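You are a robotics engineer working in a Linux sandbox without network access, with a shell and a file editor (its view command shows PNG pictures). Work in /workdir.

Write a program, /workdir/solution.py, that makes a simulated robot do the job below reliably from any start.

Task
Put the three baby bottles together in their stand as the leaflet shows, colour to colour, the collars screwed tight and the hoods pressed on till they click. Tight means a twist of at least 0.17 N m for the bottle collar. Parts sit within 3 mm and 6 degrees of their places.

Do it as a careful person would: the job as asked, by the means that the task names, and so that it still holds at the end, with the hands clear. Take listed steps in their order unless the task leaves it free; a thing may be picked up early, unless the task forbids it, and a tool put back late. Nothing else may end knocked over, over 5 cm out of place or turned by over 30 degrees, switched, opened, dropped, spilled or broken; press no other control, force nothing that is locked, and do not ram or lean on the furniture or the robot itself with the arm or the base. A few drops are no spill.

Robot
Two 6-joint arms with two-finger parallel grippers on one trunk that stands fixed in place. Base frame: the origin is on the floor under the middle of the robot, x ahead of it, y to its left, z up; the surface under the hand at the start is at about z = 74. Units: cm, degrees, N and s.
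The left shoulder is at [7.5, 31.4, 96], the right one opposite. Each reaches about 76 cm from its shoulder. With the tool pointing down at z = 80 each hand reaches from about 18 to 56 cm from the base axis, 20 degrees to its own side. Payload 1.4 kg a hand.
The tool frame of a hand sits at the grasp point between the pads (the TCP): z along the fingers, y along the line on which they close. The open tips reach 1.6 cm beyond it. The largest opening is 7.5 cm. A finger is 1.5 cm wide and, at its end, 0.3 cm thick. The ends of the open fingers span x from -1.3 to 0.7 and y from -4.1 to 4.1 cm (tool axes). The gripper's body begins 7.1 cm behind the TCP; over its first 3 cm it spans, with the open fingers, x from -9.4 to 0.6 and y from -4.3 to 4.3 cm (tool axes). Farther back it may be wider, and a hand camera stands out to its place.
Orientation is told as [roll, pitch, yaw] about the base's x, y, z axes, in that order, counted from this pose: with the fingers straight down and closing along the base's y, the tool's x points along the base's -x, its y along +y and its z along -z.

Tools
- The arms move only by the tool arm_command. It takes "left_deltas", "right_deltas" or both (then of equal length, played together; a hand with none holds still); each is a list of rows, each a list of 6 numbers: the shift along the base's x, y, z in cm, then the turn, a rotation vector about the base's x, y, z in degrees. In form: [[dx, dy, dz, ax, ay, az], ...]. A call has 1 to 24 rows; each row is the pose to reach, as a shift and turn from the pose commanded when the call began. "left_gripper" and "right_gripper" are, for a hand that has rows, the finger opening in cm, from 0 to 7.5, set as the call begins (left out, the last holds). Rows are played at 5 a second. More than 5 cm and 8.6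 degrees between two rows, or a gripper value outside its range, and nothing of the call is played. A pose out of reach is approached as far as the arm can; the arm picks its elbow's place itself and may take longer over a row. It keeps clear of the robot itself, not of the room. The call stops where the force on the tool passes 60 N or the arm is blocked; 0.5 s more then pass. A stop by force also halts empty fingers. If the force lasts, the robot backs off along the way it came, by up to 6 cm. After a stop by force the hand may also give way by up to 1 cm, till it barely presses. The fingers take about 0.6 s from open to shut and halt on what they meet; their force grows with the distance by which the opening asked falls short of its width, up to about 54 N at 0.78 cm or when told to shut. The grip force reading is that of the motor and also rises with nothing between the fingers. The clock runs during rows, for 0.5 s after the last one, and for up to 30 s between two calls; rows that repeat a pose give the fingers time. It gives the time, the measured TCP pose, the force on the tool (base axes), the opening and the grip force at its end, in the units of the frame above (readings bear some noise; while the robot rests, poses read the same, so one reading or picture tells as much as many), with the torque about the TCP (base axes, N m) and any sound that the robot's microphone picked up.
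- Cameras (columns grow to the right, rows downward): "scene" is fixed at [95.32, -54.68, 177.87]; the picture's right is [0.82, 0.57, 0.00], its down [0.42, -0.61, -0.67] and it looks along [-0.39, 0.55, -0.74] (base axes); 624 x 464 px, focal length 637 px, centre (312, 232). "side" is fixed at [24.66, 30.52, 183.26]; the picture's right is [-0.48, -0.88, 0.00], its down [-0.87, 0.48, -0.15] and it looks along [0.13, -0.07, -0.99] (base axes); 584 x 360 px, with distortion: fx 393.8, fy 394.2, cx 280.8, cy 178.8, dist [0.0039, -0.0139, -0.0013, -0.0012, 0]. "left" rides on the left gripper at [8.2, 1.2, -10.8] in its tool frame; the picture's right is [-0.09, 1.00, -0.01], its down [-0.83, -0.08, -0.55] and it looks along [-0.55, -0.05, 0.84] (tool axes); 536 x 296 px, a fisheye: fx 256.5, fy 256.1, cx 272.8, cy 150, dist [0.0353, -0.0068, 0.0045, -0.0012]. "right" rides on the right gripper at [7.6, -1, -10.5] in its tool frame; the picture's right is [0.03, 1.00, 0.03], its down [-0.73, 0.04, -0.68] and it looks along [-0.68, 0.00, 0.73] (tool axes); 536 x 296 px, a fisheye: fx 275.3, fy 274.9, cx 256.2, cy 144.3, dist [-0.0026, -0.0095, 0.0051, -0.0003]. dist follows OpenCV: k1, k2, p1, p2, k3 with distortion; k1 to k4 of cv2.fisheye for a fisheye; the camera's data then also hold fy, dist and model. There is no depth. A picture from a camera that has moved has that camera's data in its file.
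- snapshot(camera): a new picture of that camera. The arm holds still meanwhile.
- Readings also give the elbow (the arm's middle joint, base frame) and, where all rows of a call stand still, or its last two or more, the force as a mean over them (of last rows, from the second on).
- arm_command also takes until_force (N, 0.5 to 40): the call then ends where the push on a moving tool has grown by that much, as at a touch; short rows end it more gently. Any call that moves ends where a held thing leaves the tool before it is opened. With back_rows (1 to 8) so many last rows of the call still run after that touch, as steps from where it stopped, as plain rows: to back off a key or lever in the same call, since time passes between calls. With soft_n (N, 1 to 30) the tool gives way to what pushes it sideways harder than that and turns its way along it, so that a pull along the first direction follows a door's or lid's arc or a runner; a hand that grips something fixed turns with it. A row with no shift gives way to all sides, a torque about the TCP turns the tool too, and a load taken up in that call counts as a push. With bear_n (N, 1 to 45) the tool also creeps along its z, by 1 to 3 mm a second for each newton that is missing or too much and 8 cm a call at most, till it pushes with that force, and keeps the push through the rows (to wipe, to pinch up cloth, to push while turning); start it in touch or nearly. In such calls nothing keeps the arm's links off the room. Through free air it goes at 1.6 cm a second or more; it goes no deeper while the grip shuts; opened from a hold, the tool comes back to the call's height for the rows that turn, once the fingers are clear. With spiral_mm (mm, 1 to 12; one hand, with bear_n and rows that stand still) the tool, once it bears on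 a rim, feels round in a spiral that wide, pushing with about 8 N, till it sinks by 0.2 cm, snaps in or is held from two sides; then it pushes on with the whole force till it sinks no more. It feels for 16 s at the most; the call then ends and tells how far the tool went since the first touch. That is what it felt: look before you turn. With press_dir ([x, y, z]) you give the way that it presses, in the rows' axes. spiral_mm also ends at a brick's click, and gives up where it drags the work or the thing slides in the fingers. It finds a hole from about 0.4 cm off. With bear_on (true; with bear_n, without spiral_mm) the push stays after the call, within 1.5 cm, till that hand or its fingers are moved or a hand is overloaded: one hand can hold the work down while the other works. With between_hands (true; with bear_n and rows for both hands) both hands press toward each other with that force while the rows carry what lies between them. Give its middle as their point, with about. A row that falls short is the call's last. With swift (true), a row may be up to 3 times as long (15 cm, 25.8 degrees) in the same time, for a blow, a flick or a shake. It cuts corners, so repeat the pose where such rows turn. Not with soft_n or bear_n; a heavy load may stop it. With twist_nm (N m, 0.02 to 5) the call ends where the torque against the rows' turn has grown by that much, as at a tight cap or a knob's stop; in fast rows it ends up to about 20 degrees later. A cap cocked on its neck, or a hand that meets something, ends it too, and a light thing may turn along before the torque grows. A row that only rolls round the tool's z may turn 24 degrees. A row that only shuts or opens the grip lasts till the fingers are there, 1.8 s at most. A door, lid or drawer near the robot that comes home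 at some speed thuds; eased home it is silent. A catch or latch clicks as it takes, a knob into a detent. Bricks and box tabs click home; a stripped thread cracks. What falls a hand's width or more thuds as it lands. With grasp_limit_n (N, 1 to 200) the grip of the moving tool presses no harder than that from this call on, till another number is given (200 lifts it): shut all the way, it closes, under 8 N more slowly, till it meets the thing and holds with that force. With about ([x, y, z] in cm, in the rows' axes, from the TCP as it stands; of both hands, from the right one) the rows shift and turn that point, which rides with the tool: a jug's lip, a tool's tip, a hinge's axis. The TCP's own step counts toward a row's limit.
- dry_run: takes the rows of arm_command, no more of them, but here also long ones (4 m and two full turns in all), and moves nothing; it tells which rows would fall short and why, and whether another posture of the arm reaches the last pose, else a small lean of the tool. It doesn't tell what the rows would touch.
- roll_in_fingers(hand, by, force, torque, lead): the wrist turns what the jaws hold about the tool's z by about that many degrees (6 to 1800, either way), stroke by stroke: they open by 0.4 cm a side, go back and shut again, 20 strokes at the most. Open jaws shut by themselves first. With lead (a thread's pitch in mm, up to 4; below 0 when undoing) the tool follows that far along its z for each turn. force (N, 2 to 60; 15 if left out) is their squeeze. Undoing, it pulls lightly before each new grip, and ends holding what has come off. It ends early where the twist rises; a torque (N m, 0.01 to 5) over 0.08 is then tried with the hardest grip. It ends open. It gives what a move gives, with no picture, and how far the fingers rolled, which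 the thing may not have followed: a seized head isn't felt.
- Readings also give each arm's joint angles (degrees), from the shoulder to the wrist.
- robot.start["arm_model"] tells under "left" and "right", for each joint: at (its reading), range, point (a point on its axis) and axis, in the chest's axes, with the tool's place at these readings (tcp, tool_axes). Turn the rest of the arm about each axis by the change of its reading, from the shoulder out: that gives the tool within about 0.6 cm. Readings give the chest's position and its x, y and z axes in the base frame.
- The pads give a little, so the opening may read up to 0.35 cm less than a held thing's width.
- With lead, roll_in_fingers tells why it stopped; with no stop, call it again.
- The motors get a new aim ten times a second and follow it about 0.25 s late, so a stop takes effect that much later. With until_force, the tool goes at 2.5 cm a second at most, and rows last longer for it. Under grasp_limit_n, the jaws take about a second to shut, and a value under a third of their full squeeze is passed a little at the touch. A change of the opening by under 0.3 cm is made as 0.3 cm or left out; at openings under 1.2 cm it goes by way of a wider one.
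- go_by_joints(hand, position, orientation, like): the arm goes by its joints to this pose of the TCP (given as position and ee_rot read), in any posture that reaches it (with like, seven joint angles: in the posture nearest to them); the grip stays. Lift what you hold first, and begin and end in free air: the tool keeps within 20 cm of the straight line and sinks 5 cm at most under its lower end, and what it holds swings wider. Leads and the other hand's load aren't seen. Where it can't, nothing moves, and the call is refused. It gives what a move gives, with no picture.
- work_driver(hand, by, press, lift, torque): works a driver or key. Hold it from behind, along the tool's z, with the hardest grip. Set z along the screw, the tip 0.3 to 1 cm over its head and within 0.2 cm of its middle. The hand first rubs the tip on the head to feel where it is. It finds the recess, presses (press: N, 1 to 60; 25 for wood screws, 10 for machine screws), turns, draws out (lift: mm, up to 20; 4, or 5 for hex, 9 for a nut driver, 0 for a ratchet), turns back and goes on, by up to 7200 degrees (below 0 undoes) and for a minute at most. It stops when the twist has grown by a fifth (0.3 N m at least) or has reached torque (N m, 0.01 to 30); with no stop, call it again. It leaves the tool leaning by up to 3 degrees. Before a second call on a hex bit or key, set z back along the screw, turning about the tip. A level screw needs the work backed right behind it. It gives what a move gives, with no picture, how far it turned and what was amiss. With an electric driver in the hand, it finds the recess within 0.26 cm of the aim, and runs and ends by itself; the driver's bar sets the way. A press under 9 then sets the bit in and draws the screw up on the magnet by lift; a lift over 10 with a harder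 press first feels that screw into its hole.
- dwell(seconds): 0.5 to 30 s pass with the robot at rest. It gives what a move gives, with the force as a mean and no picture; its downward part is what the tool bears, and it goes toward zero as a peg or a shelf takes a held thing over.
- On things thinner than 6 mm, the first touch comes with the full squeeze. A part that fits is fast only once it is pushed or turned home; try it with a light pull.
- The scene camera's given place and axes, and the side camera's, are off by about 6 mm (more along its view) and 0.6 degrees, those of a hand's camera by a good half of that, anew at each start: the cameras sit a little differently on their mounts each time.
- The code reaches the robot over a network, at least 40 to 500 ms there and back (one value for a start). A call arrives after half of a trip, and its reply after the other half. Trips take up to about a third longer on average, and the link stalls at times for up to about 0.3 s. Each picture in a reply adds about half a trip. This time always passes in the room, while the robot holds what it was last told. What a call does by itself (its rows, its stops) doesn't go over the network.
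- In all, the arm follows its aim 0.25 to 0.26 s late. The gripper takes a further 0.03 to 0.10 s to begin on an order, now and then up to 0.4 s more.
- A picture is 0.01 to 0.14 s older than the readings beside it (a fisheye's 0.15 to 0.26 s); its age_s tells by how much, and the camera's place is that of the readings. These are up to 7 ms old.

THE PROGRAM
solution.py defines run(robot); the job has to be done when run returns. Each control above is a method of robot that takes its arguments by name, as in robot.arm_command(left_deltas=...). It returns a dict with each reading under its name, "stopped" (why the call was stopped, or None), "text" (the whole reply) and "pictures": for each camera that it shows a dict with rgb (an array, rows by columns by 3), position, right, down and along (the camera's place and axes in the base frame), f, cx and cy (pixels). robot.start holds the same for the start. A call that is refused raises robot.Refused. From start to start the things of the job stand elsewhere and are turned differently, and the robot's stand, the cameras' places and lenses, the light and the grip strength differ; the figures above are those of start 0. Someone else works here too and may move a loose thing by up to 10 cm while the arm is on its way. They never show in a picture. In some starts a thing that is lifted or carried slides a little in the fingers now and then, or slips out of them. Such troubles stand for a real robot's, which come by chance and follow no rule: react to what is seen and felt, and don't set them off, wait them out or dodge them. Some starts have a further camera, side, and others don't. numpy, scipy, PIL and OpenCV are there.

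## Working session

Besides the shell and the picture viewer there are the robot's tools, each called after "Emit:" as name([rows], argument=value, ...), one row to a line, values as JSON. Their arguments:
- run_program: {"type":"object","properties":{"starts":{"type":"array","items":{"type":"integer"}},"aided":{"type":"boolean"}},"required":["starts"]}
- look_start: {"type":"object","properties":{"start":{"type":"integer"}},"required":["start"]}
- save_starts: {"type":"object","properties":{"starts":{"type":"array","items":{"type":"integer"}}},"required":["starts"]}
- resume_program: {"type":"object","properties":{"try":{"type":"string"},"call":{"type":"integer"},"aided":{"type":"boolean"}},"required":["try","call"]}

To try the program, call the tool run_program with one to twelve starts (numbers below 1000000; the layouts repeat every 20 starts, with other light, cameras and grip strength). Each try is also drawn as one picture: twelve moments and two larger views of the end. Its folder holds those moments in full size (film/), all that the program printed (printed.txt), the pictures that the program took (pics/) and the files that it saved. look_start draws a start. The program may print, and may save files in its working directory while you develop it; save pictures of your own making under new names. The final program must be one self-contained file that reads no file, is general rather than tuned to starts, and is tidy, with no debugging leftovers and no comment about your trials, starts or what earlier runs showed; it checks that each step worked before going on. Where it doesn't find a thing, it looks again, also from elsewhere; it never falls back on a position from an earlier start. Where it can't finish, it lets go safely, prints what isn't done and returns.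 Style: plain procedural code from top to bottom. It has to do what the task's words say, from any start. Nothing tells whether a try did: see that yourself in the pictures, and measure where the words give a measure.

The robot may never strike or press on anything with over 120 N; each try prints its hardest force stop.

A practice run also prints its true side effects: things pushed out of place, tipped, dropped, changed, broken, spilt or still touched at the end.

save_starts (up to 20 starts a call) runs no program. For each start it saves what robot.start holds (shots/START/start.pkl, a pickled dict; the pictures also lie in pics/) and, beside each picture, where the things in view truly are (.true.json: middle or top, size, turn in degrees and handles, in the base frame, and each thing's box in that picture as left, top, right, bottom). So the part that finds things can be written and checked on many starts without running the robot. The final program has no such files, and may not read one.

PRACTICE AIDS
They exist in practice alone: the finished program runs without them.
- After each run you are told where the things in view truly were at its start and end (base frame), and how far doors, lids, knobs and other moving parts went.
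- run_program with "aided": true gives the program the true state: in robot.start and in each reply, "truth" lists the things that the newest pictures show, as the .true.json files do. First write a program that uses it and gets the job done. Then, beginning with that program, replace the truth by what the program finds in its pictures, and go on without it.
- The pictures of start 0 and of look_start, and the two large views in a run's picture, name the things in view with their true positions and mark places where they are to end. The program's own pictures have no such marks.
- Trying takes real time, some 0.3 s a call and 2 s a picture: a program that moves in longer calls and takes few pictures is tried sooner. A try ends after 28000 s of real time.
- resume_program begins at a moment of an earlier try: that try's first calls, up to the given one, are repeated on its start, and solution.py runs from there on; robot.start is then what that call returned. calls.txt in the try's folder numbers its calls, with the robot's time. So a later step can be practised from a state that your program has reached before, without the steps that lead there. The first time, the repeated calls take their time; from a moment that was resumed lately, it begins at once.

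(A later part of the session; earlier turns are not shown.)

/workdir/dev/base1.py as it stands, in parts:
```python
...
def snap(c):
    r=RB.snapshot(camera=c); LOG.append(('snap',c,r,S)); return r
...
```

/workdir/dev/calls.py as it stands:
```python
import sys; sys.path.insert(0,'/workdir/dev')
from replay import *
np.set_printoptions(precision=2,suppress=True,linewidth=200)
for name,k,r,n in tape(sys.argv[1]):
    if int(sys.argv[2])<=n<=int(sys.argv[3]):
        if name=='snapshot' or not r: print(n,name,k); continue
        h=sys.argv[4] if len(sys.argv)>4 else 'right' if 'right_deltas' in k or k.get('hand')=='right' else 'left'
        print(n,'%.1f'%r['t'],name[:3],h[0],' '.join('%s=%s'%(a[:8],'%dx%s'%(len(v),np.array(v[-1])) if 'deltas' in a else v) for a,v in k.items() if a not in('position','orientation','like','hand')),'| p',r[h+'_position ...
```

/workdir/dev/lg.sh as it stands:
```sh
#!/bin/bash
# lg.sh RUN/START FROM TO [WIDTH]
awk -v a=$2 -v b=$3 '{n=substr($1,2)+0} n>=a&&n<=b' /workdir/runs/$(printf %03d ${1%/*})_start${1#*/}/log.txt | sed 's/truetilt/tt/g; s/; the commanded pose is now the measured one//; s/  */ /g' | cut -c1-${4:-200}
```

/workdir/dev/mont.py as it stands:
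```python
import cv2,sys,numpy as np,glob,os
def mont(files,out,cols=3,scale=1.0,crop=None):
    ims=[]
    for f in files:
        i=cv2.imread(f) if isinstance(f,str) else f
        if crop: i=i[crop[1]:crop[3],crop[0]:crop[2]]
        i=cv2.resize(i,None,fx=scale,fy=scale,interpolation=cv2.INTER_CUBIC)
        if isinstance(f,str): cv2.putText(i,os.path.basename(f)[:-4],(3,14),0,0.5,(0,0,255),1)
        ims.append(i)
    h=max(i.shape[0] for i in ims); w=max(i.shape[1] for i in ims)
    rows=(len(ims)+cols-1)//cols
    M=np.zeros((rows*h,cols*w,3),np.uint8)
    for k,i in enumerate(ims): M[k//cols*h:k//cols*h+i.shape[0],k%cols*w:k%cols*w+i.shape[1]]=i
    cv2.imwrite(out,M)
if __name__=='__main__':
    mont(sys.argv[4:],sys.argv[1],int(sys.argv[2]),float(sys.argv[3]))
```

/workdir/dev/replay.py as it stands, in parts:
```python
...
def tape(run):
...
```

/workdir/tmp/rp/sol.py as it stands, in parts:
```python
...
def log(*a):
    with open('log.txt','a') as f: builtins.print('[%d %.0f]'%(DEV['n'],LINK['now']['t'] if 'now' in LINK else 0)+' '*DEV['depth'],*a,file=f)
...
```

```bash
cd /workdir && python3 dev/mont.py tmp/m.jpg 3 1 $(for n in 120 121 122 123 124 125; do ls runs/033_start71/pics/${n}_*.png; done); sed -n 386,398p runs/033_start71/calls.txt; bash dev/lg.sh 34/74 45 105 230
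```

```text
386 487.1 s arm_command
387 487.3 s snapshot
388 491.3 s arm_command
389 492.7 s arm_command
390 494.0 s arm_command
391 494.1 s snapshot
392 494.4 s snapshot
393 497.2 s arm_command
394 498.1 s go_by_joints
395 498.9 s go_by_joints
396 502.4 s arm_command
397 502.5 s snapshot
398 505.2 s arm_command
[45 93] look l gbot:85 ybot:91 gven:81 yven:76 pven:74 tsta:93
[45 93] take_hold left gbot 0.56 0.45 
[47 95] look l gbot:88 ybot:93 tsta:90
[49 98] look l gbot:59 ybot:94 gven:80 yven:?41 tsta:80 | gbot at [36.84 48.96 -0.04] tilt 0.3 err [ 1.16 -0.11 -0.04] tt 0 inhand [ 3.49 -0.15 7.92] 26.3
[49 98] refit True 0.59->0.59 [0. 0. 0.] 0.0 gbot at [36.84 48.96 -0.04] tilt 0.3 err [ 1.16 -0.11 -0.04] tt 0 inhand [ 3.49 -0.15 7.92] 26.3
[49 98] -> gbot at [36.84 48.96 -0.04] tilt 0.3 err [ 1.16 -0.11 -0.04] tt 0 inhand [ 3.49 -0.15 7.92] 26.3 left tcp [36.47 48.92 8.61] F [-1.6, 0.2, 0.5] M [-0.01, -0.01, 0.0] w 4.62 g 18.9
[51 101] look l gbot:58 ybot:86 yven:66 tsta:95 | gbot at [36.72 48.78 6.16] tilt 1.3 err [ 1.12 -0.13 -0.04] tt 1 inhand [ 3.52 -0.18 7.94] 26.6
[51 101] -> gbot at [36.72 48.78 6.16] tilt 1.3 err [ 1.12 -0.13 -0.04] tt 1 inhand [ 3.52 -0.18 7.94] 26.6
[51 101] lower gbot green 
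[53 106] look l ghoo:100 yhoo:100 gbot:52 tsta:100 | gbot at [59.22 22.33 5.23] tilt 0.6 err [ 1.17 -0.12 0.23] tt 0 inhand [ 3.51 -0.19 7.97] 26.7
[54 107] settle 0.25 1 [-0.29 -0.17 0.05] [-0.1 -0.14 -0.09]
[56 108] look l ghoo:100 yhoo:100 gbot:55 tsta:98 | gbot at [59.26 22.49 3.96] tilt 0.3 err [ 0.98 -0.17 -0.04] tt 1 inhand [ 3.52 -0.2 7.95] 26.7
[57 110] settle 0.08 1 [-0.46 0.03 0.05] [-0.03 0.05 0.1 ]
[58 110] look l ghoo:100 yhoo:100 gbot:59 tsta:100 | gbot at [59.69 22.52 3.99] tilt 0.5 err [ 1.05 -0.15 -0.01] tt 1 inhand [ 3.53 -0.2 7.97] 26.9
[65 118] settle 0.11 7 [ 0.32 -0.01 1.11] [-0.13 0.06 -0.18]
[67 119] look l ghoo:100 yhoo:100 gbot:58 tsta:94 | gbot at [59.23 22.44 0.95] tilt 0.5 err [ 1.07 -0.14 -0.05] tt 1 inhand [ 3.54 -0.21 7.97] 26.9
[67 119] -> gbot at [59.23 22.44 0.95] tilt 0.5 err [ 1.07 -0.14 -0.05] tt 1 inhand [ 3.54 -0.21 7.97] 26.9 seat [59.5 22.51 0.78] left tcp [58.87 22.69 9.66] F [-2.6, 2.1, 0.2] M [-0.02, 0.05, -0.07] w 4.53 g 21.8 || 
[68 121] check_seated gbot green 
[70 123] look l ghoo:100 yhoo:100 gbot:70
[72 125] look l ghoo:100 yhoo:100 ttea:93 gbot:77
[74 126] look l ghoo:100 yhoo:100 gbot:57
[74 126] TROUBLE the green bottle does not sit in its place gbot at [59.42 21.74 1.08] tilt 0.0 err [ 1.02 -1.56 0.28] tt 0
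[74 126] NOTE Trying again: the green bottle does not sit in its place.
[76 130] fit_part bottle green real 182 cpu 45
[76 130] pick left gbot -0.15 0.45 
[78 134] look l ghoo:100 yhoo:100 ttea:94 gbot:85
[79 135] settle 0.35 1 [-0.07 -0.85 -0.51] [-0.05 -0.16 0.21]
[79 135] take_hold left gbot -0.15 0.45 
[81 137] look l ghoo:100 yhoo:100 gbot:75 tsta:96
[85 142] settle 0.15 4 [-0.12 0.07 0.44] [0.05 0.01 0.15]
[87 144] look l ghoo:100 yhoo:100 gbot:52 tsta:92 | gbot at [59.4 22.79 0.72] tilt 0.5 err [ 1.05 -0.63 -0.08] tt 0 inhand [3.58 0.1 8.18] 26.5
[87 144] refit True 0.52->0.52 [0. 0. 0.] 0.0 gbot at [59.4 22.79 0.72] tilt 0.5 err [ 1.05 -0.63 -0.08] tt 0 inhand [3.58 0.1 8.18] 26.5
[87 144] -> gbot at [59.4 22.79 0.72] tilt 0.5 err [ 1.05 -0.63 -0.08] tt 0 inhand [3.58 0.1 8.18] 26.5 left tcp [59.01 22.7 9.64] F [-5.7, 0.5, 0.5] M [0.07, -0.08, -0.01] w 4.53 g 20.9
[89 147] look l ghoo:100 yhoo:100 gbot:47 | gbot at [58.98 22.72 6.35] tilt 1.9 err [ 0.98 -0.71 0.04] tt 1 inhand [3.58 0.09 8.2 ] 26.6
[89 147] -> gbot at [58.98 22.72 6.35] tilt 1.9 err [ 0.98 -0.71 0.04] tt 1 inhand [3.58 0.09 8.2 ] 26.6
[89 147] lower gbot green 
[91 149] look l ghoo:100 yhoo:100 gbot:?45 tsta:100 | gbot at [58.96 22.3 4.37] tilt 1.2 err [ 1.09 -0.7 -0.03] tt 1 inhand [3.58 0.09 8.19] 26.6
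[91 149] refit True 0.45->0.45 [0. 0. 0.] 0.0 gbot at [58.96 22.3 4.37] tilt 1.2 err [ 1.09 -0.7 -0.03] tt 1 inhand [3.58 0.09 8.19] 26.6
[92 151] settle 0.25 1 [-0.39 -0.07 -0.81] [ 0. -0.07 0.05]
[94 152] look l ghoo:100 yhoo:100 gbot:?42 tsta:99 | gbot at [59.33 22.3 4.14] tilt 0.3 err [ 1.1 -0.8 -0.06] tt 1 inhand [3.58 0.09 8.19] 26.6
[94 152] refit True 0.42->0.42 [0. 0. 0.] 0.0 gbot at [59.33 22.3 4.14] tilt 0.3 err [ 1.1 -0.8 -0.06] tt 1 inhand [3.58 0.09 8.19] 26.6
[96 155] settle 0.08 2 [-0.23 -0.05 0.23] [-0.01 0. -0.07]
[97 155] look l ghoo:100 yhoo:100 gbot:46 tsta:100 | gbot at [59.6 22.32 3.84] tilt 1.0 err [ 1.09 -0.76 -0.06] tt 1 inhand [3.56 0.08 8.22] 26.5
[101 160] settle 0.11 4 [ 0.39 -0.09 0.96] [-0.12 0.02 -0.72]
[103 161] look l ghoo:100 yhoo:100 gbot:47 tsta:99 | gbot at [59.16 22.35 1.17] tilt 0.2 err [ 1.08 -0.76 -0.03] tt 0 inhand [3.58 0.09 8.21] 26.7
[103 161] -> gbot at [59.16 22.35 1.17] tilt 0.2 err [ 1.08 -0.76 -0.03] tt 0 inhand [3.58 0.09 8.21] 26.7 seat [59.48 22.38 0.78] left tcp [58.69 22.27 10.11] F [5.5, 0.1, 1.7] M [0.02, 0.13, -0.06] w 4.49 g 23.7 || 
[104 163] check_seated gbot green ls: cannot access 'runs/033_start71/pics/121_*.png': No such file or directory
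ls: cannot access 'runs/033_start71/pics/123_*.png': No such file or directory
ls: cannot access 'runs/033_start71/pics/124_*.png': No such file or directory
```

View /workdir/tmp/m.jpg

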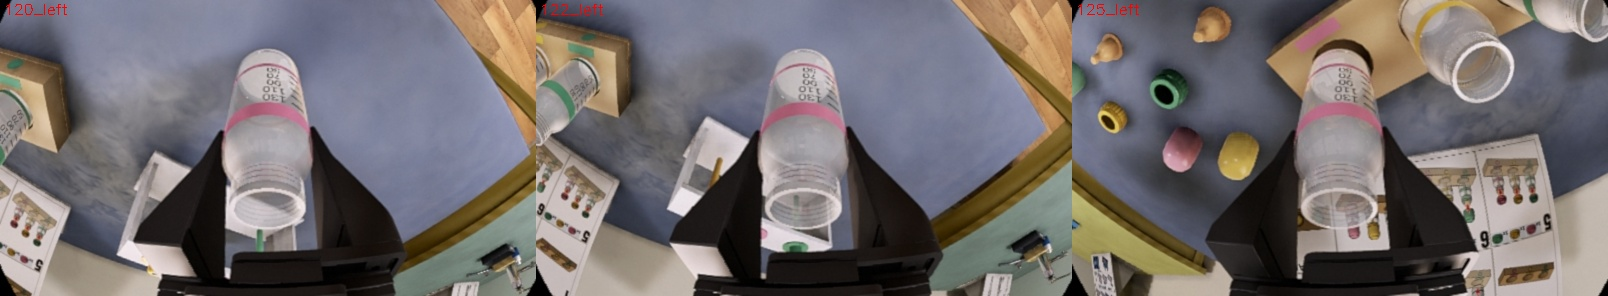

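```bash
cd /workdir && python3 dev/mont.py tmp/m.jpg 3 1 $(for n in 379 385 387 391 392 397; do ls runs/033_start71/pics/${n}_*.png; done)
```

```text
ls: cannot access 'runs/033_start71/pics/379_*.png': No such file or directory
ls: cannot access 'runs/033_start71/pics/385_*.png': No such file or directory
ls: cannot access 'runs/033_start71/pics/387_*.png': No such file or directory
ls: cannot access 'runs/033_start71/pics/391_*.png': No such file or directory
ls: cannot access 'runs/033_start71/pics/392_*.png': No such file or directory
```

View /workdir/tmp/m.jpg

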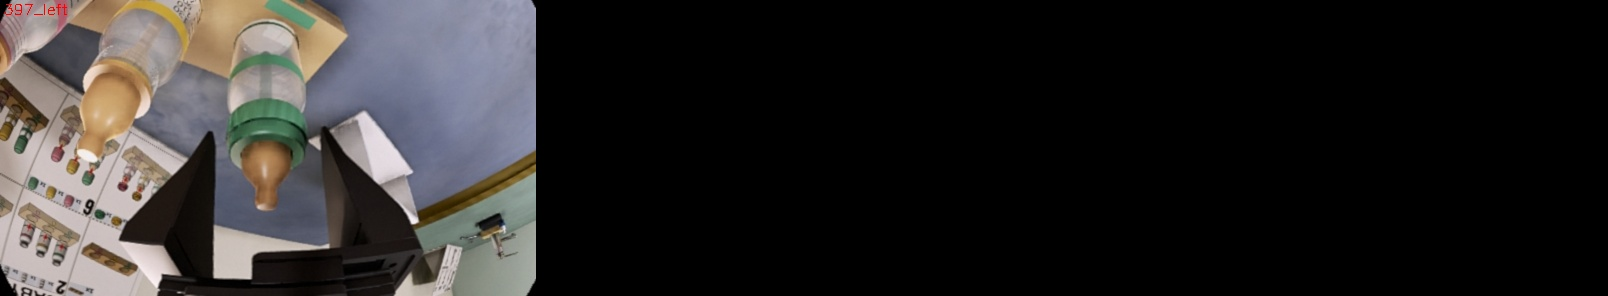

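```bash
cd /workdir && cat > dev/snap.py <<'E'
# snap.py RUN/S CALL... : montage of the snapshots at these calls of a run without tape
import sys,glob,os; sys.path.insert(0,'/workdir/dev')
from mont import mont
r,s=sys.argv[1].split('/'); d='/workdir/runs/%03d_start%s'%(int(r),s)
C=[int(l.split()[0]) for l in open(d+'/calls.txt') if 'snapshot' in l]; F=[f for f in sorted(glob.glob(d+'/pics/*.png'),key=lambda f:int(os.path.basename(f).split('_')[0])) if not os.path.basename(f).startswith('000')]
mont([F[min(range(len(C)),key=lambda k:abs(C[k]-int(n)))] for n in sys.argv[2:]],'/workdir/tmp/m.jpg',3,1)
E
python3 dev/snap.py 33/71 379 385 387 391 392 397
```

```text
(no output)
```

View /workdir/tmp/m.jpg

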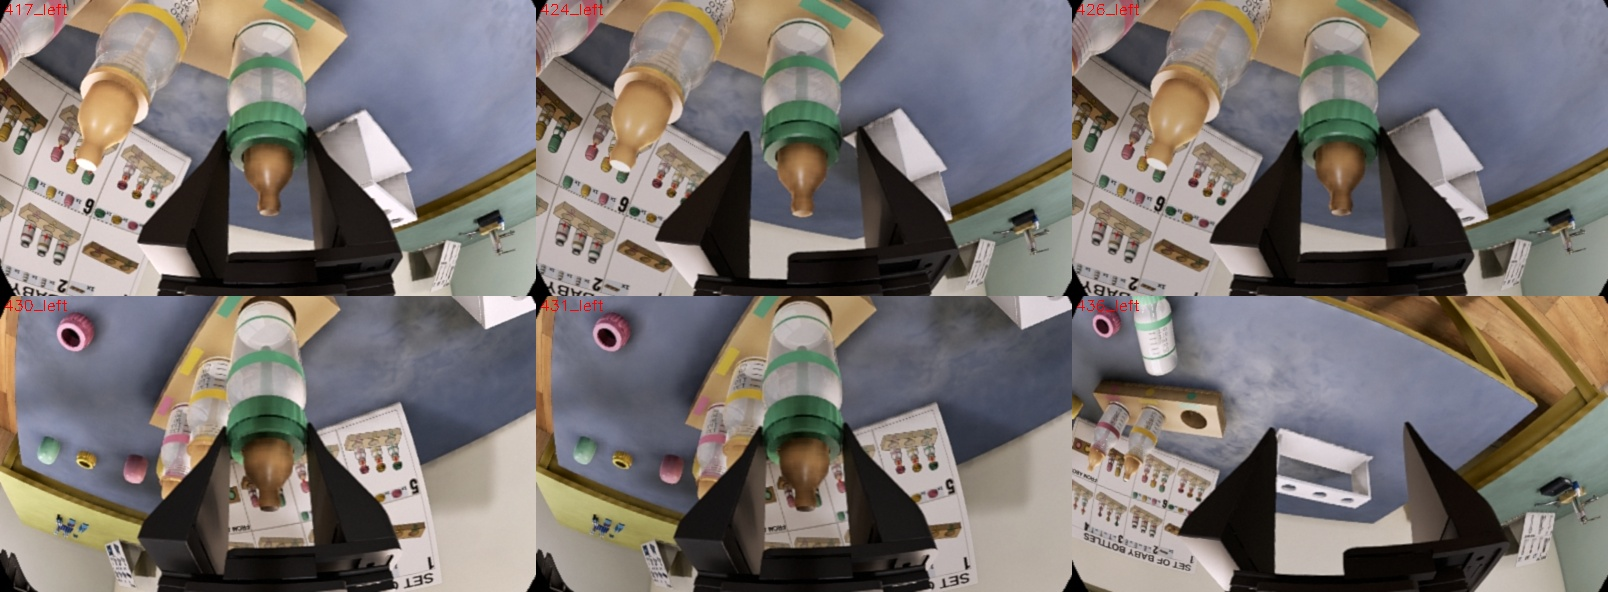

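```bash
cd /workdir && export OMP_NUM_THREADS=1; cat dev/slides.py; bash dev/lg.sh 28/18 372 386 220; python3 dev/calls.py 28/18 376 385
```

```text
import sys,re; sys.path.insert(0,'/workdir/dev')
from replay import *
from scipy.spatial.transform import Rotation as Ro
np.set_printoptions(precision=1,suppress=True,linewidth=200)
# true changes of a held thing's centre in the tool frame over single calls in free air
for r_ in sys.argv[1:]:
  for d in sorted(glob.glob(W+'runs/%03d_*'%int(r_))):
    T=[t for t in tape(os.path.basename(d)) if t[2] and 'left_position' in t[2] and t[2].get('truth')]; out=[]
    for h in ('left','right'):
        last=None
        for name,k,r,n in T:
            p=np.array(r[h+'_position']); R=Ro.from_euler('xyz',r[h+'_ee_rot'],degrees=True).as_matrix()@np.diag([-1,1,-1])
            L=[t for t in r['truth'] if 'centre' in t and t['name']!='bottle stand' and np.linalg.norm(t['centre']-p)<7]
            if r[h+'_grip_force']<2 or not L or h+'_gripper' in k: last=None; continue
            t=min(L,key=lambda t:np.linalg.norm(t['centre']-p)); c=(t['centre']-p)@R
            if last and last[0]==t['name'] and (np.linalg.norm(c-last[1])>.26 or abs(t['tilt']-last[2])>3) and np.linalg.norm(p-last[3])>2: out.append('%d %s %s t%d>%d mv%.0f'%(n,t['name'][-4:],c-last[1],last[2],t['tilt'],np.linalg.norm(p-last[3])))
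            last=(t['name'],c,t['tilt'],p)
    if out: print(d[-11:],'; '.join(out[:7]))
[373 506] look l gcol:94 ttea:72 ttea:65 gbot:90 | gcol at [41.79 35.07 11.8 ] tilt 0.8 err [-0. 0.28 0.05] tt 0 inhand [0.76 0.02 1.89] 29.3
[373 506] -> gcol at [41.79 35.07 11.8 ] tilt 0.8 err [-0. 0.28 0.05] tt 0 inhand [0.76 0.02 1.89] 29.3 left tcp [41.67 34.86 13.82] F [2.4, -1.3, 0.6] M [-0.03, -0.01, 0.02] w 4.35 g 52.5
[377 517] take_hold left gcol 0.93 0.51 
[379 518] look l gcol:91 ttea:75 ttea:66 gbot:85
[381 521] look l gcol:95 ttea:81 ttea:67 gbot:84 | gcol at [41.93 35.13 11.67] tilt 0.7 err [ 0.02 0.32 -0.08] tt 1 inhand [0.64 0.02 1.98] 28.6
[381 521] -> gcol at [41.93 35.13 11.67] tilt 0.7 err [ 0.02 0.32 -0.08] tt 1 inhand [0.64 0.02 1.98] 28.6 left tcp [41.7 34.8 13.71] F [-0.4, -0.4, 0.6] M [0.01, 0.03, 0.02] w 4.35 g 51.8
[383 527] -> gcol at [41.97 35.01 11.63] tilt 0.6 err [ 0.06 0.32 -0.02] tt 1 inhand [0.64 0.02 1.98] 28.6 seat [41.98 35.26 11.62] left tcp [41.64 35.24 13.67] F [3.6, 1.5, 2.3] M [-0.02, 0.13, -0.01] w 4.33 g 52.1 || g
[385 529] look l gcol:84 ycol:82 pcol:100 phoo:100 ttea:59 ttea:74 ttea:87 gbot:86 ybot:79 pbot:90 | gcol at [41.67 35. 15.52] tilt 1.2 err [0.09 0.38 0.07] tt 1 inhand [0.71 0.03 1.93] 30.1
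[385 529] SLID False 0.84->0.84 [0. 0. 0.] 0.0 gcol at [41.67 35. 15.52] tilt 1.2 err [0.09 0.38 0.07] tt 1 inhand [0.71 0.03 1.93] 30.1
[385 529] TROUBLE the green collar has slipped out
[385 529] NOTE Trying again: the green collar has slipped out.
376 514.0 arm l left_del=5x[ 0.   -0.03  0.01 -0.09 -0.02 -0.04] grasp_li=200 left_gri=6.2 | p [41.59, 35.17, 88.94] F [-1.5, -1.4, -0.3] M [0.01, -0.02, -0.01] w 6.26 g 0.1  
377 517.3 arm l left_del=13x[ 0.32 -0.47 -0.1  -1.89  0.52 84.21] | p [41.74, 34.72, 88.95] F [-4.5, 0.2, -1.1] M [-0.04, -0.07, -0.07] w 6.26 g 0.1  
378 518.4 arm l left_del=1x[-0.06 -0.27 -0.08 -0.25 -0.1   5.43] | p [41.7, 34.42, 88.75] F [-4.4, 1.4, -1.2] M [-0.02, -0.11, -0.1] w 6.26 g 0.1  
379 snapshot {'camera': 'left'}
380 521.2 arm l left_del=8x[-0.03 -0.    0.07 -0.28 -0.38 -0.13] grasp_li=200 left_gri=0.0 | p [41.66, 34.46, 88.79] F [-0.4, -0.4, 0.6] M [0.01, 0.03, 0.02] w 4.35 g 51.8  
381 snapshot {'camera': 'left'}
382 525.8 arm l left_del=17x[ -2.32   0.7   -2.02  -2.35   4.71 -89.57] | p [41.65, 35.14, 88.76] F [-2.5, -1.9, 4.0] M [-0.07, -0.13, 0.13] w 4.35 g 51.9  
383 527.4 arm l left_del=4x[ 2.24  0.02  2.07 -0.05 -6.66  0.17] | p [41.8, 35.11, 88.9] F [3.6, 1.5, 2.3] M [-0.02, 0.13, -0.01] w 4.33 g 52.1  
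384 528.7 arm l left_del=3x[ 0.21 -0.02  4.84 -0.14 -0.75 -0.  ] | p [41.55, 35.02, 92.7] F [0.3, -1.3, -2.8] M [0.01, -0.07, 0.0] w 4.33 g 51.7  
385 snapshot {'camera': 'left'}
```

```bash
cd /workdir && export OMP_NUM_THREADS=1; python3 dev/slides.py 28 29 30 31 34 | cut -c1-330
```

```text
028_start12 50 ttle [-0.5  0.9  0. ] t0>0 mv32; 86 ttle [-0.6  1.7 -0.2] t0>0 mv38; 110 ttle [-0.3  1.6 -0.4] t1>0 mv54; 133 tube [ 0.1  0.6 -0.1] t1>1 mv21; 153 tube [-0.1  1.  -0. ] t0>2 mv36; 190 tube [ 0.1  1.1 -0.1] t0>2 mv38; 215 teat [-0.9 -1.  -0.3] t0>1 mv44
028_start13 51 ttle [-0.1  0.3  0. ] t0>0 mv16; 78 ttle [-0.4  0.8 -0.1] t1>0 mv39; 109 ttle [-0.2  0.7 -0. ] t1>0 mv37; 137 tube [-0.1  0.3  0. ] t0>2 mv19; 173 tube [-0.3  0.7 -0. ] t0>2 mv40; 196 tube [-0.2  0.7  0.2] t0>2 mv42; 222 teat [-0.5 -1.  -0.5] t0>0 mv43
028_start15 50 ttle [-0.3 -0.3 -0.2] t0>0 mv35; 89 ttle [-0.3 -0.2 -0.1] t0>0 mv26; 116 ttle [-0.4 -0.3  0. ] t1>0 mv41; 184 tube [-0.2 -0.2 -0. ] t0>1 mv34; 206 tube [-0.3  0.1  0.1] t0>2 mv48; 230 teat [ 0.3 -0.2 -0.3] t0>1 mv36; 256 teat [ 0.1 -0.2 -0.5] t1>6 mv39
028_start16 126 ttle [-0.3  0.  -0.2] t1>0 mv34; 177 ttle [-0.4  0.2 -0.5] t1>0 mv47; 247 tube [-0.2  0.  -0.2] t1>2 mv34; 271 tube [-0.3  0.2 -0.1] t1>2 mv49; 300 teat [-0.1 -0.3 -0.1] t1>0 mv34; 321 teat [-0.  -0.3 -0.4] t1>0 mv31; 357 teat [-0.1 -0.  -0.3] t1>1 mv29
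028_start18 50 ttle [-0.3  0.4 -0.2] t0>0 mv23; 82 ttle [-0.3  0.7 -0.2] t1>0 mv29; 119 ttle [ 0.2  0.6 -0.1] t0>0 mv29; 153 tube [-0.1  0.3 -0. ] t1>0 mv21; 174 tube [-0.   0.6 -0.1] t0>0 mv30; 199 tube [-0.1  0.5 -0.1] t1>2 mv26; 225 teat [ 0.  -0.7 -0.1] t0>0 mv26
028_start26 52 ttle [ 0.7 -0.8 -0.3] t1>1 mv39; 113 ttle [ 0.4 -1.  -0.1] t0>0 mv35; 173 tube [ 0.3 -0.5 -0.2] t0>3 mv24; 198 tube [ 0.2 -0.4  0. ] t1>1 mv20; 229 tube [ 0.2 -0.8 -0.1] t0>2 mv33; 265 teat [ 0.2  0.7 -0.1] t0>0 mv36; 291 teat [-0.2  0.4 -0.2] t0>1 mv27
028_start28 89 ttle [-0.1  0.6 -0.2] t1>0 mv27; 294 ttle [ 0.3  0.4 -0.1] t0>0 mv27; 319 ttle [ 0.1  0.7 -0.1] t0>0 mv42; 351 tube [-0.1  0.3 -0.1] t0>1 mv32; 382 tube [ 0.1  0.3 -0.2] t1>1 mv31; 416 tube [ 0.   0.6 -0.1] t0>1 mv44; 447 teat [-0.6 -0.7 -0.1] t0>0 mv39
030_start40 52 ttle [-0.2 -0.1 -0.1] t0>0 mv12; 74 ttle [-0.4 -0.1 -0.2] t1>0 mv29; 98 ttle [-0.6  0.  -0.4] t1>0 mv47; 149 tube [-0.3  0.1 -0. ] t0>1 mv30; 174 tube [-0.5  0.1 -0.1] t1>1 mv45; 197 teat [ 0.3 -0.3 -0.2] t1>0 mv43; 223 teat [ 0.2 -0.2 -0.1] t1>1 mv27
030_start41 53 ttle [-0.5  1.2 -0.3] t1>1 mv41; 85 ttle [-0.4  0.9  0.1] t0>0 mv31; 108 ttle [ 0.   1.4 -0.1] t1>1 mv43; 136 tube [-0.1  0.5  0.1] t0>2 mv22; 172 tube [-0.1  1.1 -0. ] t0>1 mv43; 196 tube [ 0.1  1.2 -0. ] t0>2 mv45; 227 teat [-0.4 -0.7 -0.1] t0>1 mv29
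030_start42 85 ttle [ 0.3  0.1 -0.1] t1>1 mv25; 110 ttle [0.3 0.1 0.1] t0>0 mv24; 179 tube [ 0.  -0.3 -0.3] t1>1 mv42; 205 tube [ 0.1 -0.3 -0.1] t1>1 mv44; 234 teat [-0.3  0.1 -0.4] t1>1 mv35; 262 teat [-0.4 -0.1 -0.4] t0>1 mv33; 295 teat [-0.4 -0.  -0.5] t1>2 mv32
030_start43 53 ttle [ 0.1 -0.7 -0.2] t1>0 mv31; 77 ttle [-0.2 -0.  -0.1] t0>0 mv20; 100 ttle [-0.1 -1.1 -0. ] t0>0 mv41; 124 tube [-0.1 -0.6 -0.2] t1>1 mv32; 146 tube [-0.1 -0.8 -0. ] t0>1 mv34; 174 tube [-0.2 -0.9  0.1] t0>0 mv36; 199 teat [ 0.4  0.4 -0.3] t0>0 mv26
030_start44 51 ttle [-0.1 -0.4 -0.3] t1>0 mv25; 106 ttle [-0.2 -0.5 -0.3] t0>1 mv35; 160 tube [-0.2 -0.3 -0.1] t0>2 mv26; 188 tube [-0.2 -0.5 -0.2] t0>2 mv39; 210 teat [ 0.4  0.3 -0.2] t0>1 mv27; 241 teat [ 0.3  0.3 -0.3] t0>0 mv32; 271 teat [ 0.3  0.2 -0.5] t0>1 mv32
030_start45 100 ttle [-0.4  0.6 -0.1] t0>0 mv25; 134 ttle [-0.5  0.8 -0.1] t1>1 mv43; 174 ttle [0.2 0.7 0.1] t0>0 mv33; 200 tube [-0.3  0.5  0. ] t1>1 mv34; 274 tube [ 0.2  0.8 -0. ] t0>1 mv36; 299 tube [0.  0.7 0.2] t1>0 mv38; 323 teat [-0.3 -0.7 -0.4] t0>1 mv29
030_start46 53 ttle [ 0.7 -1.  -0.4] t1>0 mv39; 88 ttle [ 0.2 -0.3  0. ] t0>0 mv16; 109 ttle [ 0.6 -1.  -0.2] t0>0 mv35; 140 tube [ 0.3 -0.6  0.2] t1>1 mv25; 167 tube [ 0.2 -0.7 -0. ] t0>1 mv20; 191 tube [ 0.2 -0.8 -0.1] t0>1 mv33; 212 teat [ 0.2  0.8 -0.3] t0>1 mv37
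030_start47 53 ttle [-0.1  0.3 -0.1] t0>0 mv21; 77 ttle [-0.4  1.2 -0.1] t0>0 mv33; 118 ttle [-0.5  1.6 -0.2] t1>2 mv55; 164 tube [-0.4  1.1  0.1] t0>1 mv33; 193 tube [-0.2  1.   0.2] t0>2 mv29; 222 tube [-0.2  1.4  0.1] t1>2 mv44; 246 teat [-0.8 -1.4  0. ] t0>0 mv35
030_start48 52 ttle [-0.2  0.6 -0.1] t1>0 mv27; 78 ttle [ 0.5  0.4 -0.2] t0>0 mv27; 105 ttle [ 0.1  1.  -0.1] t0>0 mv43; 131 tube [-0.1  0.4 -0.1] t0>2 mv32; 155 tube [ 0.   0.4 -0.1] t0>2 mv31; 179 tube [ 0.1  0.6 -0.1] t0>2 mv44; 203 teat [-0.6 -0.7 -0.1] t0>1 mv39
030_start49 55 ttle [ 0.2  0.8 -0.2] t1>1 mv26; 99 ttle [-0.3  1.5 -0.1] t1>5 mv39; 129 ttle [ 0.1  1.8 -0.5] t1>1 mv55; 174 tube [ 0.1  0.7 -0.1] t1>1 mv29; 197 tube [ 0.3  0.7 -0.2] t0>0 mv24; 223 tube [ 0.4  0.9 -0.3] t0>0 mv39; 254 teat [-0.7 -0.7  0. ] t0>2 mv37
031_start43 52 ttle [-0.  -0.7 -0.3] t1>0 mv32; 101 ttle [-0.2 -0.9 -0. ] t0>0 mv41; 138 tube [-0.  -0.7 -0.1] t0>1 mv32; 140 tube [ 0.  -0.   0.3] t1>0 mv9; 159 tube [-0.1 -0.9 -0. ] t0>1 mv34; 181 tube [-0.2 -0.9 -0. ] t0>0 mv36; 212 teat [ 0.2  0.4 -0.3] t0>0 mv26
031_start47 56 ttle [-0.2  0.3 -0. ] t0>0 mv21; 78 ttle [-0.4  1.2 -0.1] t0>0 mv33; 112 ttle [-0.6  1.5 -0.1] t1>2 mv55; 139 tube [-0.5  1.1  0.2] t0>1 mv33; 162 tube [-0.2  1.   0.2] t0>2 mv29; 192 tube [-0.2  1.5  0.1] t1>2 mv44; 217 teat [-0.9 -1.4 -0. ] t0>0 mv35
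031_start50 52 ttle [-0.5  0.3 -0.2] t1>1 mv37; 86 ttle [-0.3  0.5 -0. ] t0>0 mv34; 111 ttle [ 0.1  0.4 -0.1] t0>0 mv28; 134 tube [-0.2  0.2 -0. ] t0>1 mv33; 158 tube [-0.1  0.4 -0. ] t0>2 mv36; 178 tube [-0.   0.3  0.1] t0>1 mv38; 200 teat [-0.1 -0.5 -0.2] t1>1 mv36
031_start51 53 ttle [-0.5  0.4 -0.5] t1>1 mv41; 124 ttle [-0.2  0.4 -0.1] t1>0 mv42; 163 tube [-0.2  0.3 -0.1] t1>2 mv34; 214 tube [-0.1  0.4 -0. ] t1>2 mv44; 239 teat [-0.2 -0.4 -0.3] t0>1 mv35; 264 teat [-0.3 -0.3 -0.2] t0>1 mv23; 288 teat [-0.3 -0.3 -0.2] t1>2 mv30
031_start52 52 ttle [ 0.7  1.1 -0.3] t1>1 mv32; 83 ttle [-0.6  1.6 -0.3] t0>0 mv38; 115 ttle [-0.2  1.5 -0.5] t1>0 mv54; 155 tube [ 0.   0.6 -0.1] t0>1 mv21; 184 tube [-0.1  1.  -0.1] t0>1 mv36; 212 tube [ 0.2  1.1 -0. ] t0>2 mv38; 235 teat [-0.9 -1.1 -0.4] t1>1 mv44
031_start53 52 ttle [-0.1  0.4  0. ] t1>0 mv15; 75 ttle [-0.4  0.6 -0.1] t1>4 mv39; 113 ttle [ 0.   0.8 -0. ] t1>0 mv37; 155 tube [-0.   0.5  0.1] t0>0 mv19; 183 tube [-0.3  0.6  0.1] t0>1 mv40; 186 tube [-0.1  0.3 -0.1] t1>0 mv8; 207 tube [-0.1  0.8  0.2] t0>1 mv42
031_start54 52 ttle [ 0.2 -0.8 -0. ] t1>1 mv35; 55 ttle [-0.2  1.2  0.2] t1>5 mv46; 57 ttle [-0.7 -0.1  0.6] t5>28 mv8; 59 ttle [ 0.2 -0.2 -0.2] t28>16 mv13; 61 ttle [0.6 0.1 0. ] t16>25 mv12; 63 ttle [ 0.1 -0.  -0.1] t25>20 mv9; 65 ttle [-0.2 -0.4  0.2] t20>29 mv18
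031_start55 58 ttle [-0.3 -0.4 -0.2] t0>0 mv35; 90 ttle [-0.2 -0.2 -0.1] t0>0 mv26; 129 ttle [-0.4 -0.3  0. ] t0>0 mv41; 184 tube [-0.3 -0.1 -0.1] t0>1 mv34; 211 tube [-0.2 -0.2  0.1] t0>2 mv47; 235 teat [ 0.3 -0.4 -0.3] t0>1 mv36; 272 teat [ 0.2 -0.3 -0.4] t1>1 mv39
031_start56 55 ttle [-0.3 -0.1 -0.2] t1>0 mv35; 76 ttle [-0.3  0.1 -0.5] t1>0 mv47; 153 tube [-0.3  0.1 -0.1] t0>2 mv34; 184 tube [-0.3  0.2 -0.1] t0>2 mv49; 205 teat [-0.1 -0.4 -0.1] t1>0 mv34; 228 teat [-0.  -0.2 -0.2] t1>1 mv31; 260 teat [-0.3 -0.2 -0.3] t1>2 mv29
031_start57 52 ttle [-0.1  0.2 -0.1] t1>1 mv22; 84 ttle [-0.1  0.5 -0.1] t1>1 mv35; 109 ttle [-0.1  0.3 -0. ] t1>0 mv51; 138 tube [-0.2  0.1 -0.2] t1>1 mv35; 222 teat [-0.2 -0.3 -0.2] t0>1 mv27; 252 teat [-0.2 -0.4 -0.4] t0>2 mv31; 282 teat [-0.5 -0.4 -0.5] t1>2 mv33
031_start58 53 ttle [-0.3  0.3 -0. ] t1>0 mv23; 79 ttle [-0.2  0.6 -0.1] t1>0 mv29; 101 ttle [-0.1  0.5 -0. ] t0>0 mv29; 132 tube [ 0.   0.4 -0. ] t1>1 mv21; 158 tube [-0.1  0.7 -0.1] t1>2 mv30; 187 tube [ 0.   0.4 -0.1] t1>2 mv26; 218 teat [ 0.  -0.4 -0.1] t0>1 mv26
031_start59 53 hood [-0.1  0.  -0.3] t0>0 mv23; 68 ttle [-0.1  0.7 -0.1] t0>0 mv20; 95 ttle [ 0.1  0.9 -0.3] t1>0 mv40; 123 ttle [-0.   1.3 -0.2] t1>0 mv54; 156 tube [ 0.1  0.3 -0. ] t1>1 mv23; 193 tube [ 0.   0.8 -0.1] t0>2 mv43; 216 tube [0.3 0.9 0. ] t0>1 mv45
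034_start68 53 ttle [-0.2  0.7 -0.2] t1>0 mv28; 76 ttle [ 0.4  0.4 -0.1] t0>0 mv28; 111 ttle [ 0.1  1.1 -0.1] t0>0 mv43; 138 tube [-0.2  0.4 -0.1] t0>2 mv32; 162 tube [ 0.   0.4 -0.1] t0>2 mv31; 190 tube [0.2 0.5 0.1] t0>1 mv44; 221 teat [-0.6 -0.6 -0.1] t0>1 mv39
034_start69 52 ttle [ 0.1  1.  -0.2] t1>1 mv26; 100 ttle [-0.2  1.2 -0.2] t1>0 mv39; 138 ttle [ 0.1  1.7 -0.4] t1>1 mv55; 174 tube [ 0.1  0.6 -0.1] t0>2 mv29; 197 tube [ 0.2  0.7 -0.2] t0>1 mv25; 221 tube [ 0.4  1.  -0.3] t0>1 mv39; 244 teat [-0.9 -0.7 -0.1] t0>1 mv37
034_start71 53 ttle [-0.4  0.4 -0.5] t1>0 mv41; 79 ttle [ 0.   0.3 -0.1] t0>0 mv24; 109 ttle [-0.2  0.3 -0.1] t1>0 mv42; 182 tube [-0.2  0.3 -0.2] t2>1 mv34; 236 tube [-0.   0.3  0.1] t1>2 mv43; 262 teat [-0.3 -0.5 -0.3] t0>1 mv36; 291 teat [-0.  -0.3  0.1] t0>1 mv23
034_start74 52 ttle [ 0.3 -0.6 -0. ] t1>1 mv34; 116 ttle [ 0.2 -1.  -0.2] t1>0 mv42; 169 tube [ 0.2 -0.7  0.4] t1>1 mv32; 198 tube [ 0.  -0.8  0.1] t1>1 mv24; 219 tube [ 0.1 -0.9  0.2] t1>1 mv37; 251 teat [ 0.1  0.7 -0.6] t0>1 mv43; 287 teat [ 0.2  0.7 -0.8] t1>1 mv41
```

```bash
cd /workdir && cat > dev/slides.py <<'E'
# slides.py RUN...: growth of the in-hand depth between consecutive looks (from the logs)
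import sys,re,glob,numpy as np
for r in sys.argv[1:]:
  for d in sorted(glob.glob('/workdir/runs/%03d_*'%int(r))):
    last=None; out=[]
    for l in open(d+'/log.txt'):
        if 'take_hold' in l or ' twist' in l: last=None
        m=re.match(r'\[(\d+) (\d+)\].* (\w{4}) at \[.*?\] tilt .*? err \[(.*?)\] truetilt \d+ inhand \[(.*?)\] (\S+)',l)
        if m and '->' not in l.split()[2]:
            z=float(m[5].split()[2])+float(m[4].split()[2])
            if last and last[0]==m[3] and last[2]!=m[1] and z-last[1]>.27: out.append('%s %s %.1f'%(m[1],m[3],z-last[1]))
            last=(m[3],z,m[1])
    if out: print(d[-11:-8],d[-2:],'; '.join(out))
E
python3 dev/slides.py 28 30 31 34
```

```text
028 12 134 gven 0.3; 154 yven 0.3
028 13 244 ttea 0.4; 562 pcol 0.4
028 15 163 gven 0.3; 207 pven 0.3; 540 ycol 0.3
030 42 263 ttea 0.4
030 44 139 gven 0.3
030 45 901 ghoo 0.3
030 46 141 gven 0.5; 271 ttea 0.3; 332 gcol 0.3
030 49 175 gven 0.3
031 43 77 ybot 0.3; 102 pbot 0.5; 139 gven 0.4; 598 pcol 0.4
031 47 688 ghoo 0.4
031 50 179 pven 0.3
031 51 80 gbot 0.3
031 53 734 ghoo 0.3
031 54 271 yven 0.3; 319 ttea 0.4
031 55 725 pcol 0.5; 877 phoo 0.3
031 58 102 pbot 0.3; 133 gven 0.6
031 59 599 pcol 0.4
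034 68 191 pven 0.4
034 69 300 ttea 0.3
034 71 292 ttea 0.4
034 74 53 gbot 0.3; 170 gven 0.4; 364 gcol 0.5
```

```bash
cd /workdir && export OMP_NUM_THREADS=1; cat dev/ov.py; python3 dev/ov.py 34/74:49 34/74:67 34/74:70 34/74:74
```

```text
import sys; sys.path.insert(0,'/workdir/dev')
from replay import *
# ov.py [-c] RUN:N ... : overlays of those looks with the present sources -> tmp/m.jpg  (-c: crop about the fingers, larger)
ims=[]; crop='-c' in sys.argv
for a in sys.argv[1:]:
    if a=='-c': continue
    run,n=a.split(':'); n=int(n); s=at(run,n); h=[t for t in tape(run) if t[3]==n][0][1]['camera']
    sc=4 if crop else 1.5; shot=s.look(h)
    im=s.overlay(shot,sc=sc,write=False)
    if crop:
        pl,ax=s.camera_pose(shot,h); u,v=(s.project(shot,(np.array([0,0,2.])-pl)@ax)*sc).astype(int); im=im[max(0,v-200):v+200,u-190:u+190].copy()
    cv2.putText(im,a,(3,14),0,.5,(0,0,255),1); ims.append(im)
mont(ims,'/workdir/tmp/m.jpg',4 if crop else 2)
```

View /workdir/tmp/m.jpg

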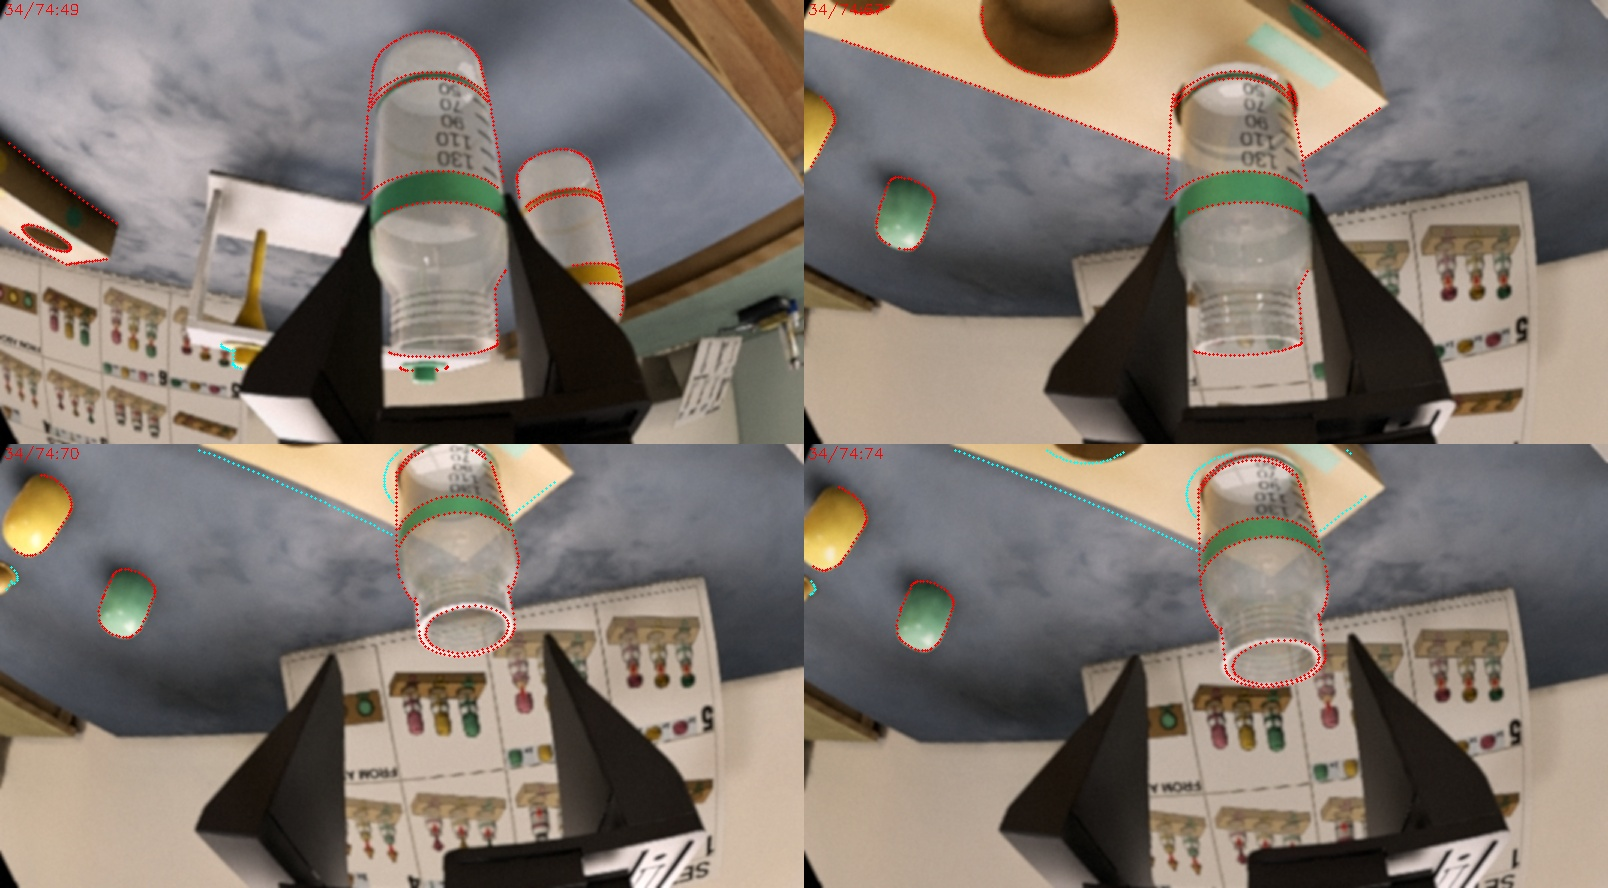

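```bash
cd /workdir && export OMP_NUM_THREADS=1; cat > dev/tru.py <<'E'
# tru.py RUN/S FROM TO name:index... : true centres per call
import sys; sys.path.insert(0,'/workdir/dev')
from replay import *
T=tape(sys.argv[1]); X={}
for name,k,r,n in T:
    if r and r.get('truth') and int(sys.argv[2])<=n<=int(sys.argv[3]) and 'left_position' in r:
        o=[]
        for a in sys.argv[4:]:
            L=[t for t in r['truth'] if t['name'].endswith(a) and 'centre' in t]
            if L: t=min(L,key=lambda t:np.linalg.norm(np.array(t['centre'])-r['left_position'])); o.append('%s %s t%d y%d'%(a,np.round(t['centre'],2).tolist(),t['tilt'],t['yaw']))
        print(n,name[:3],*o,'F',r['left_force'],'w',r['left_gripper_width'])
E
python3 dev/tru.py 34/74 57 72 stand bottle; grep -h -- "-> .bot.*left tcp" runs/03[0-4]*/log.txt | grep -v seat | sed 's/.* w \([0-9.]*\) g \([0-9.]*\).*/\1/' | sort -n | uniq -c | awk '{printf "%s×%s ",$2,$1}'
```

```text
57 arm stand [51.5, 17.5, 76.5] t0 y-144 bottle [58.6, 22.7, 84.9] t1 y-133 F [-3.3, 0.8, 0.4] w 4.53
59 arm stand [51.5, 17.5, 76.5] t0 y-144 bottle [58.5, 22.7, 84.6] t1 y-133 F [-4.1, 1.1, 0.5] w 4.53
60 arm stand [51.5, 17.5, 76.5] t0 y-144 bottle [58.4, 22.7, 84.1] t1 y-133 F [4.1, -0.6, 1.6] w 4.53
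61 arm stand [51.5, 17.5, 76.5] t0 y-144 bottle [58.3, 22.7, 84.0] t1 y-133 F [1.5, 0.6, 1.1] w 4.53
62 arm stand [51.5, 17.5, 76.5] t0 y-144 bottle [58.2, 22.7, 83.6] t0 y-133 F [-1.9, -0.2, 0.0] w 4.53
63 arm stand [51.5, 17.5, 76.5] t0 y-144 bottle [58.2, 22.7, 83.6] t0 y-133 F [-0.8, -0.5, -0.8] w 4.53
64 arm stand [51.5, 17.5, 76.5] t0 y-144 bottle [58.2, 22.7, 83.6] t0 y-133 F [-3.7, 1.2, -1.3] w 4.53
65 arm stand [51.5, 17.5, 76.5] t0 y-144 bottle [58.2, 22.7, 83.6] t0 y-133 F [4.7, -0.5, -1.0] w 4.53
66 arm stand [51.5, 17.5, 76.5] t0 y-144 bottle [58.2, 22.6, 81.9] t1 y-133 F [-2.6, 2.1, 0.2] w 4.53
68 arm stand [51.6, 18.1, 76.5] t0 y-143 bottle [58.5, 23.4, 81.8] t1 y-125 F [0.8, 0.1, 0.6] w 7.5
69 arm stand [51.6, 18.1, 76.5] t0 y-143 bottle [58.4, 23.3, 81.7] t0 y-126 F [-4.7, -0.7, -4.2] w 7.5
71 arm stand [51.6, 18.1, 76.5] t0 y-143 bottle [58.4, 23.3, 81.7] t0 y-126 F [-13.5, 0.8, -3.7] w 7.5
4.48×1 4.53×3 4.54×1 4.55×1 4.56×2 4.61×1 4.62×1 4.65×3 4.66×1 4.67×1 4.68×3 4.70×1 4.71×1 4.72×1 4.73×1 4.75×3 4.76×1 4.77×1 4.79×2 4.80×1 4.81×1 4.82×2 4.83×10 4.84×7 4.85×5 4.86×5 4.87×2 4.88×1 4.89×1 4.90×5 4.91×2 4.92×1 4.93×1 4.94×2 4.97×3 4.98×1 
```

```bash
cd /workdir && export OMP_NUM_THREADS=1; awk '$4=="snapshot"{ if($1<330) printf "%s ",$1} $4!="snapshot"&&$4!="arm_command"{printf "[%s %s] ",$1,substr($4,1,2)}' runs/033_start68/calls.txt; echo;  awk '$4=="snapshot"{ if($1>230&&$1<420) printf "%s ",$1} $4!="snapshot"&&$4!="arm_command"{printf "[%s %s] ",$1,substr($4,1,2)}' runs/033_start69/calls.txt; sed -i 's/,3,1)$/,4,.75)/' dev/snap.py; python3 dev/snap.py 33/68 47 53 60 66 70 74 78 82 86 128 132 136
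```

```text
1 2 5 7 9 11 13 15 17 19 21 23 25 27 29 31 34 36 38 40 42 45 47 50 52 54 57 69 73 77 80 82 84 89 91 93 98 106 110 113 115 117 120 122 124 127 133 137 141 144 146 150 154 156 158 162 169 173 177 180 182 184 187 189 191 193 200 203 206 208 211 215 217 219 222 225 229 232 234 238 241 243 245 248 253 256 262 269 271 273 277 279 281 284 289 300 302 304 308 310 312 315 321 327 329 [415 dw] [877 dw] [1007 dw] 
231 244 246 248 251 253 255 258 259 266 269 273 277 279 281 285 289 291 293 295 297 299 303 312 314 316 318 320 322 324 326 328 330 332 334 336 338 341 343 345 347 349 352 354 359 361 365 367 369 371 373 375 377 379 381 383 385 387 389 391 394 396 398 400 402 405 409 413 415 419 
```

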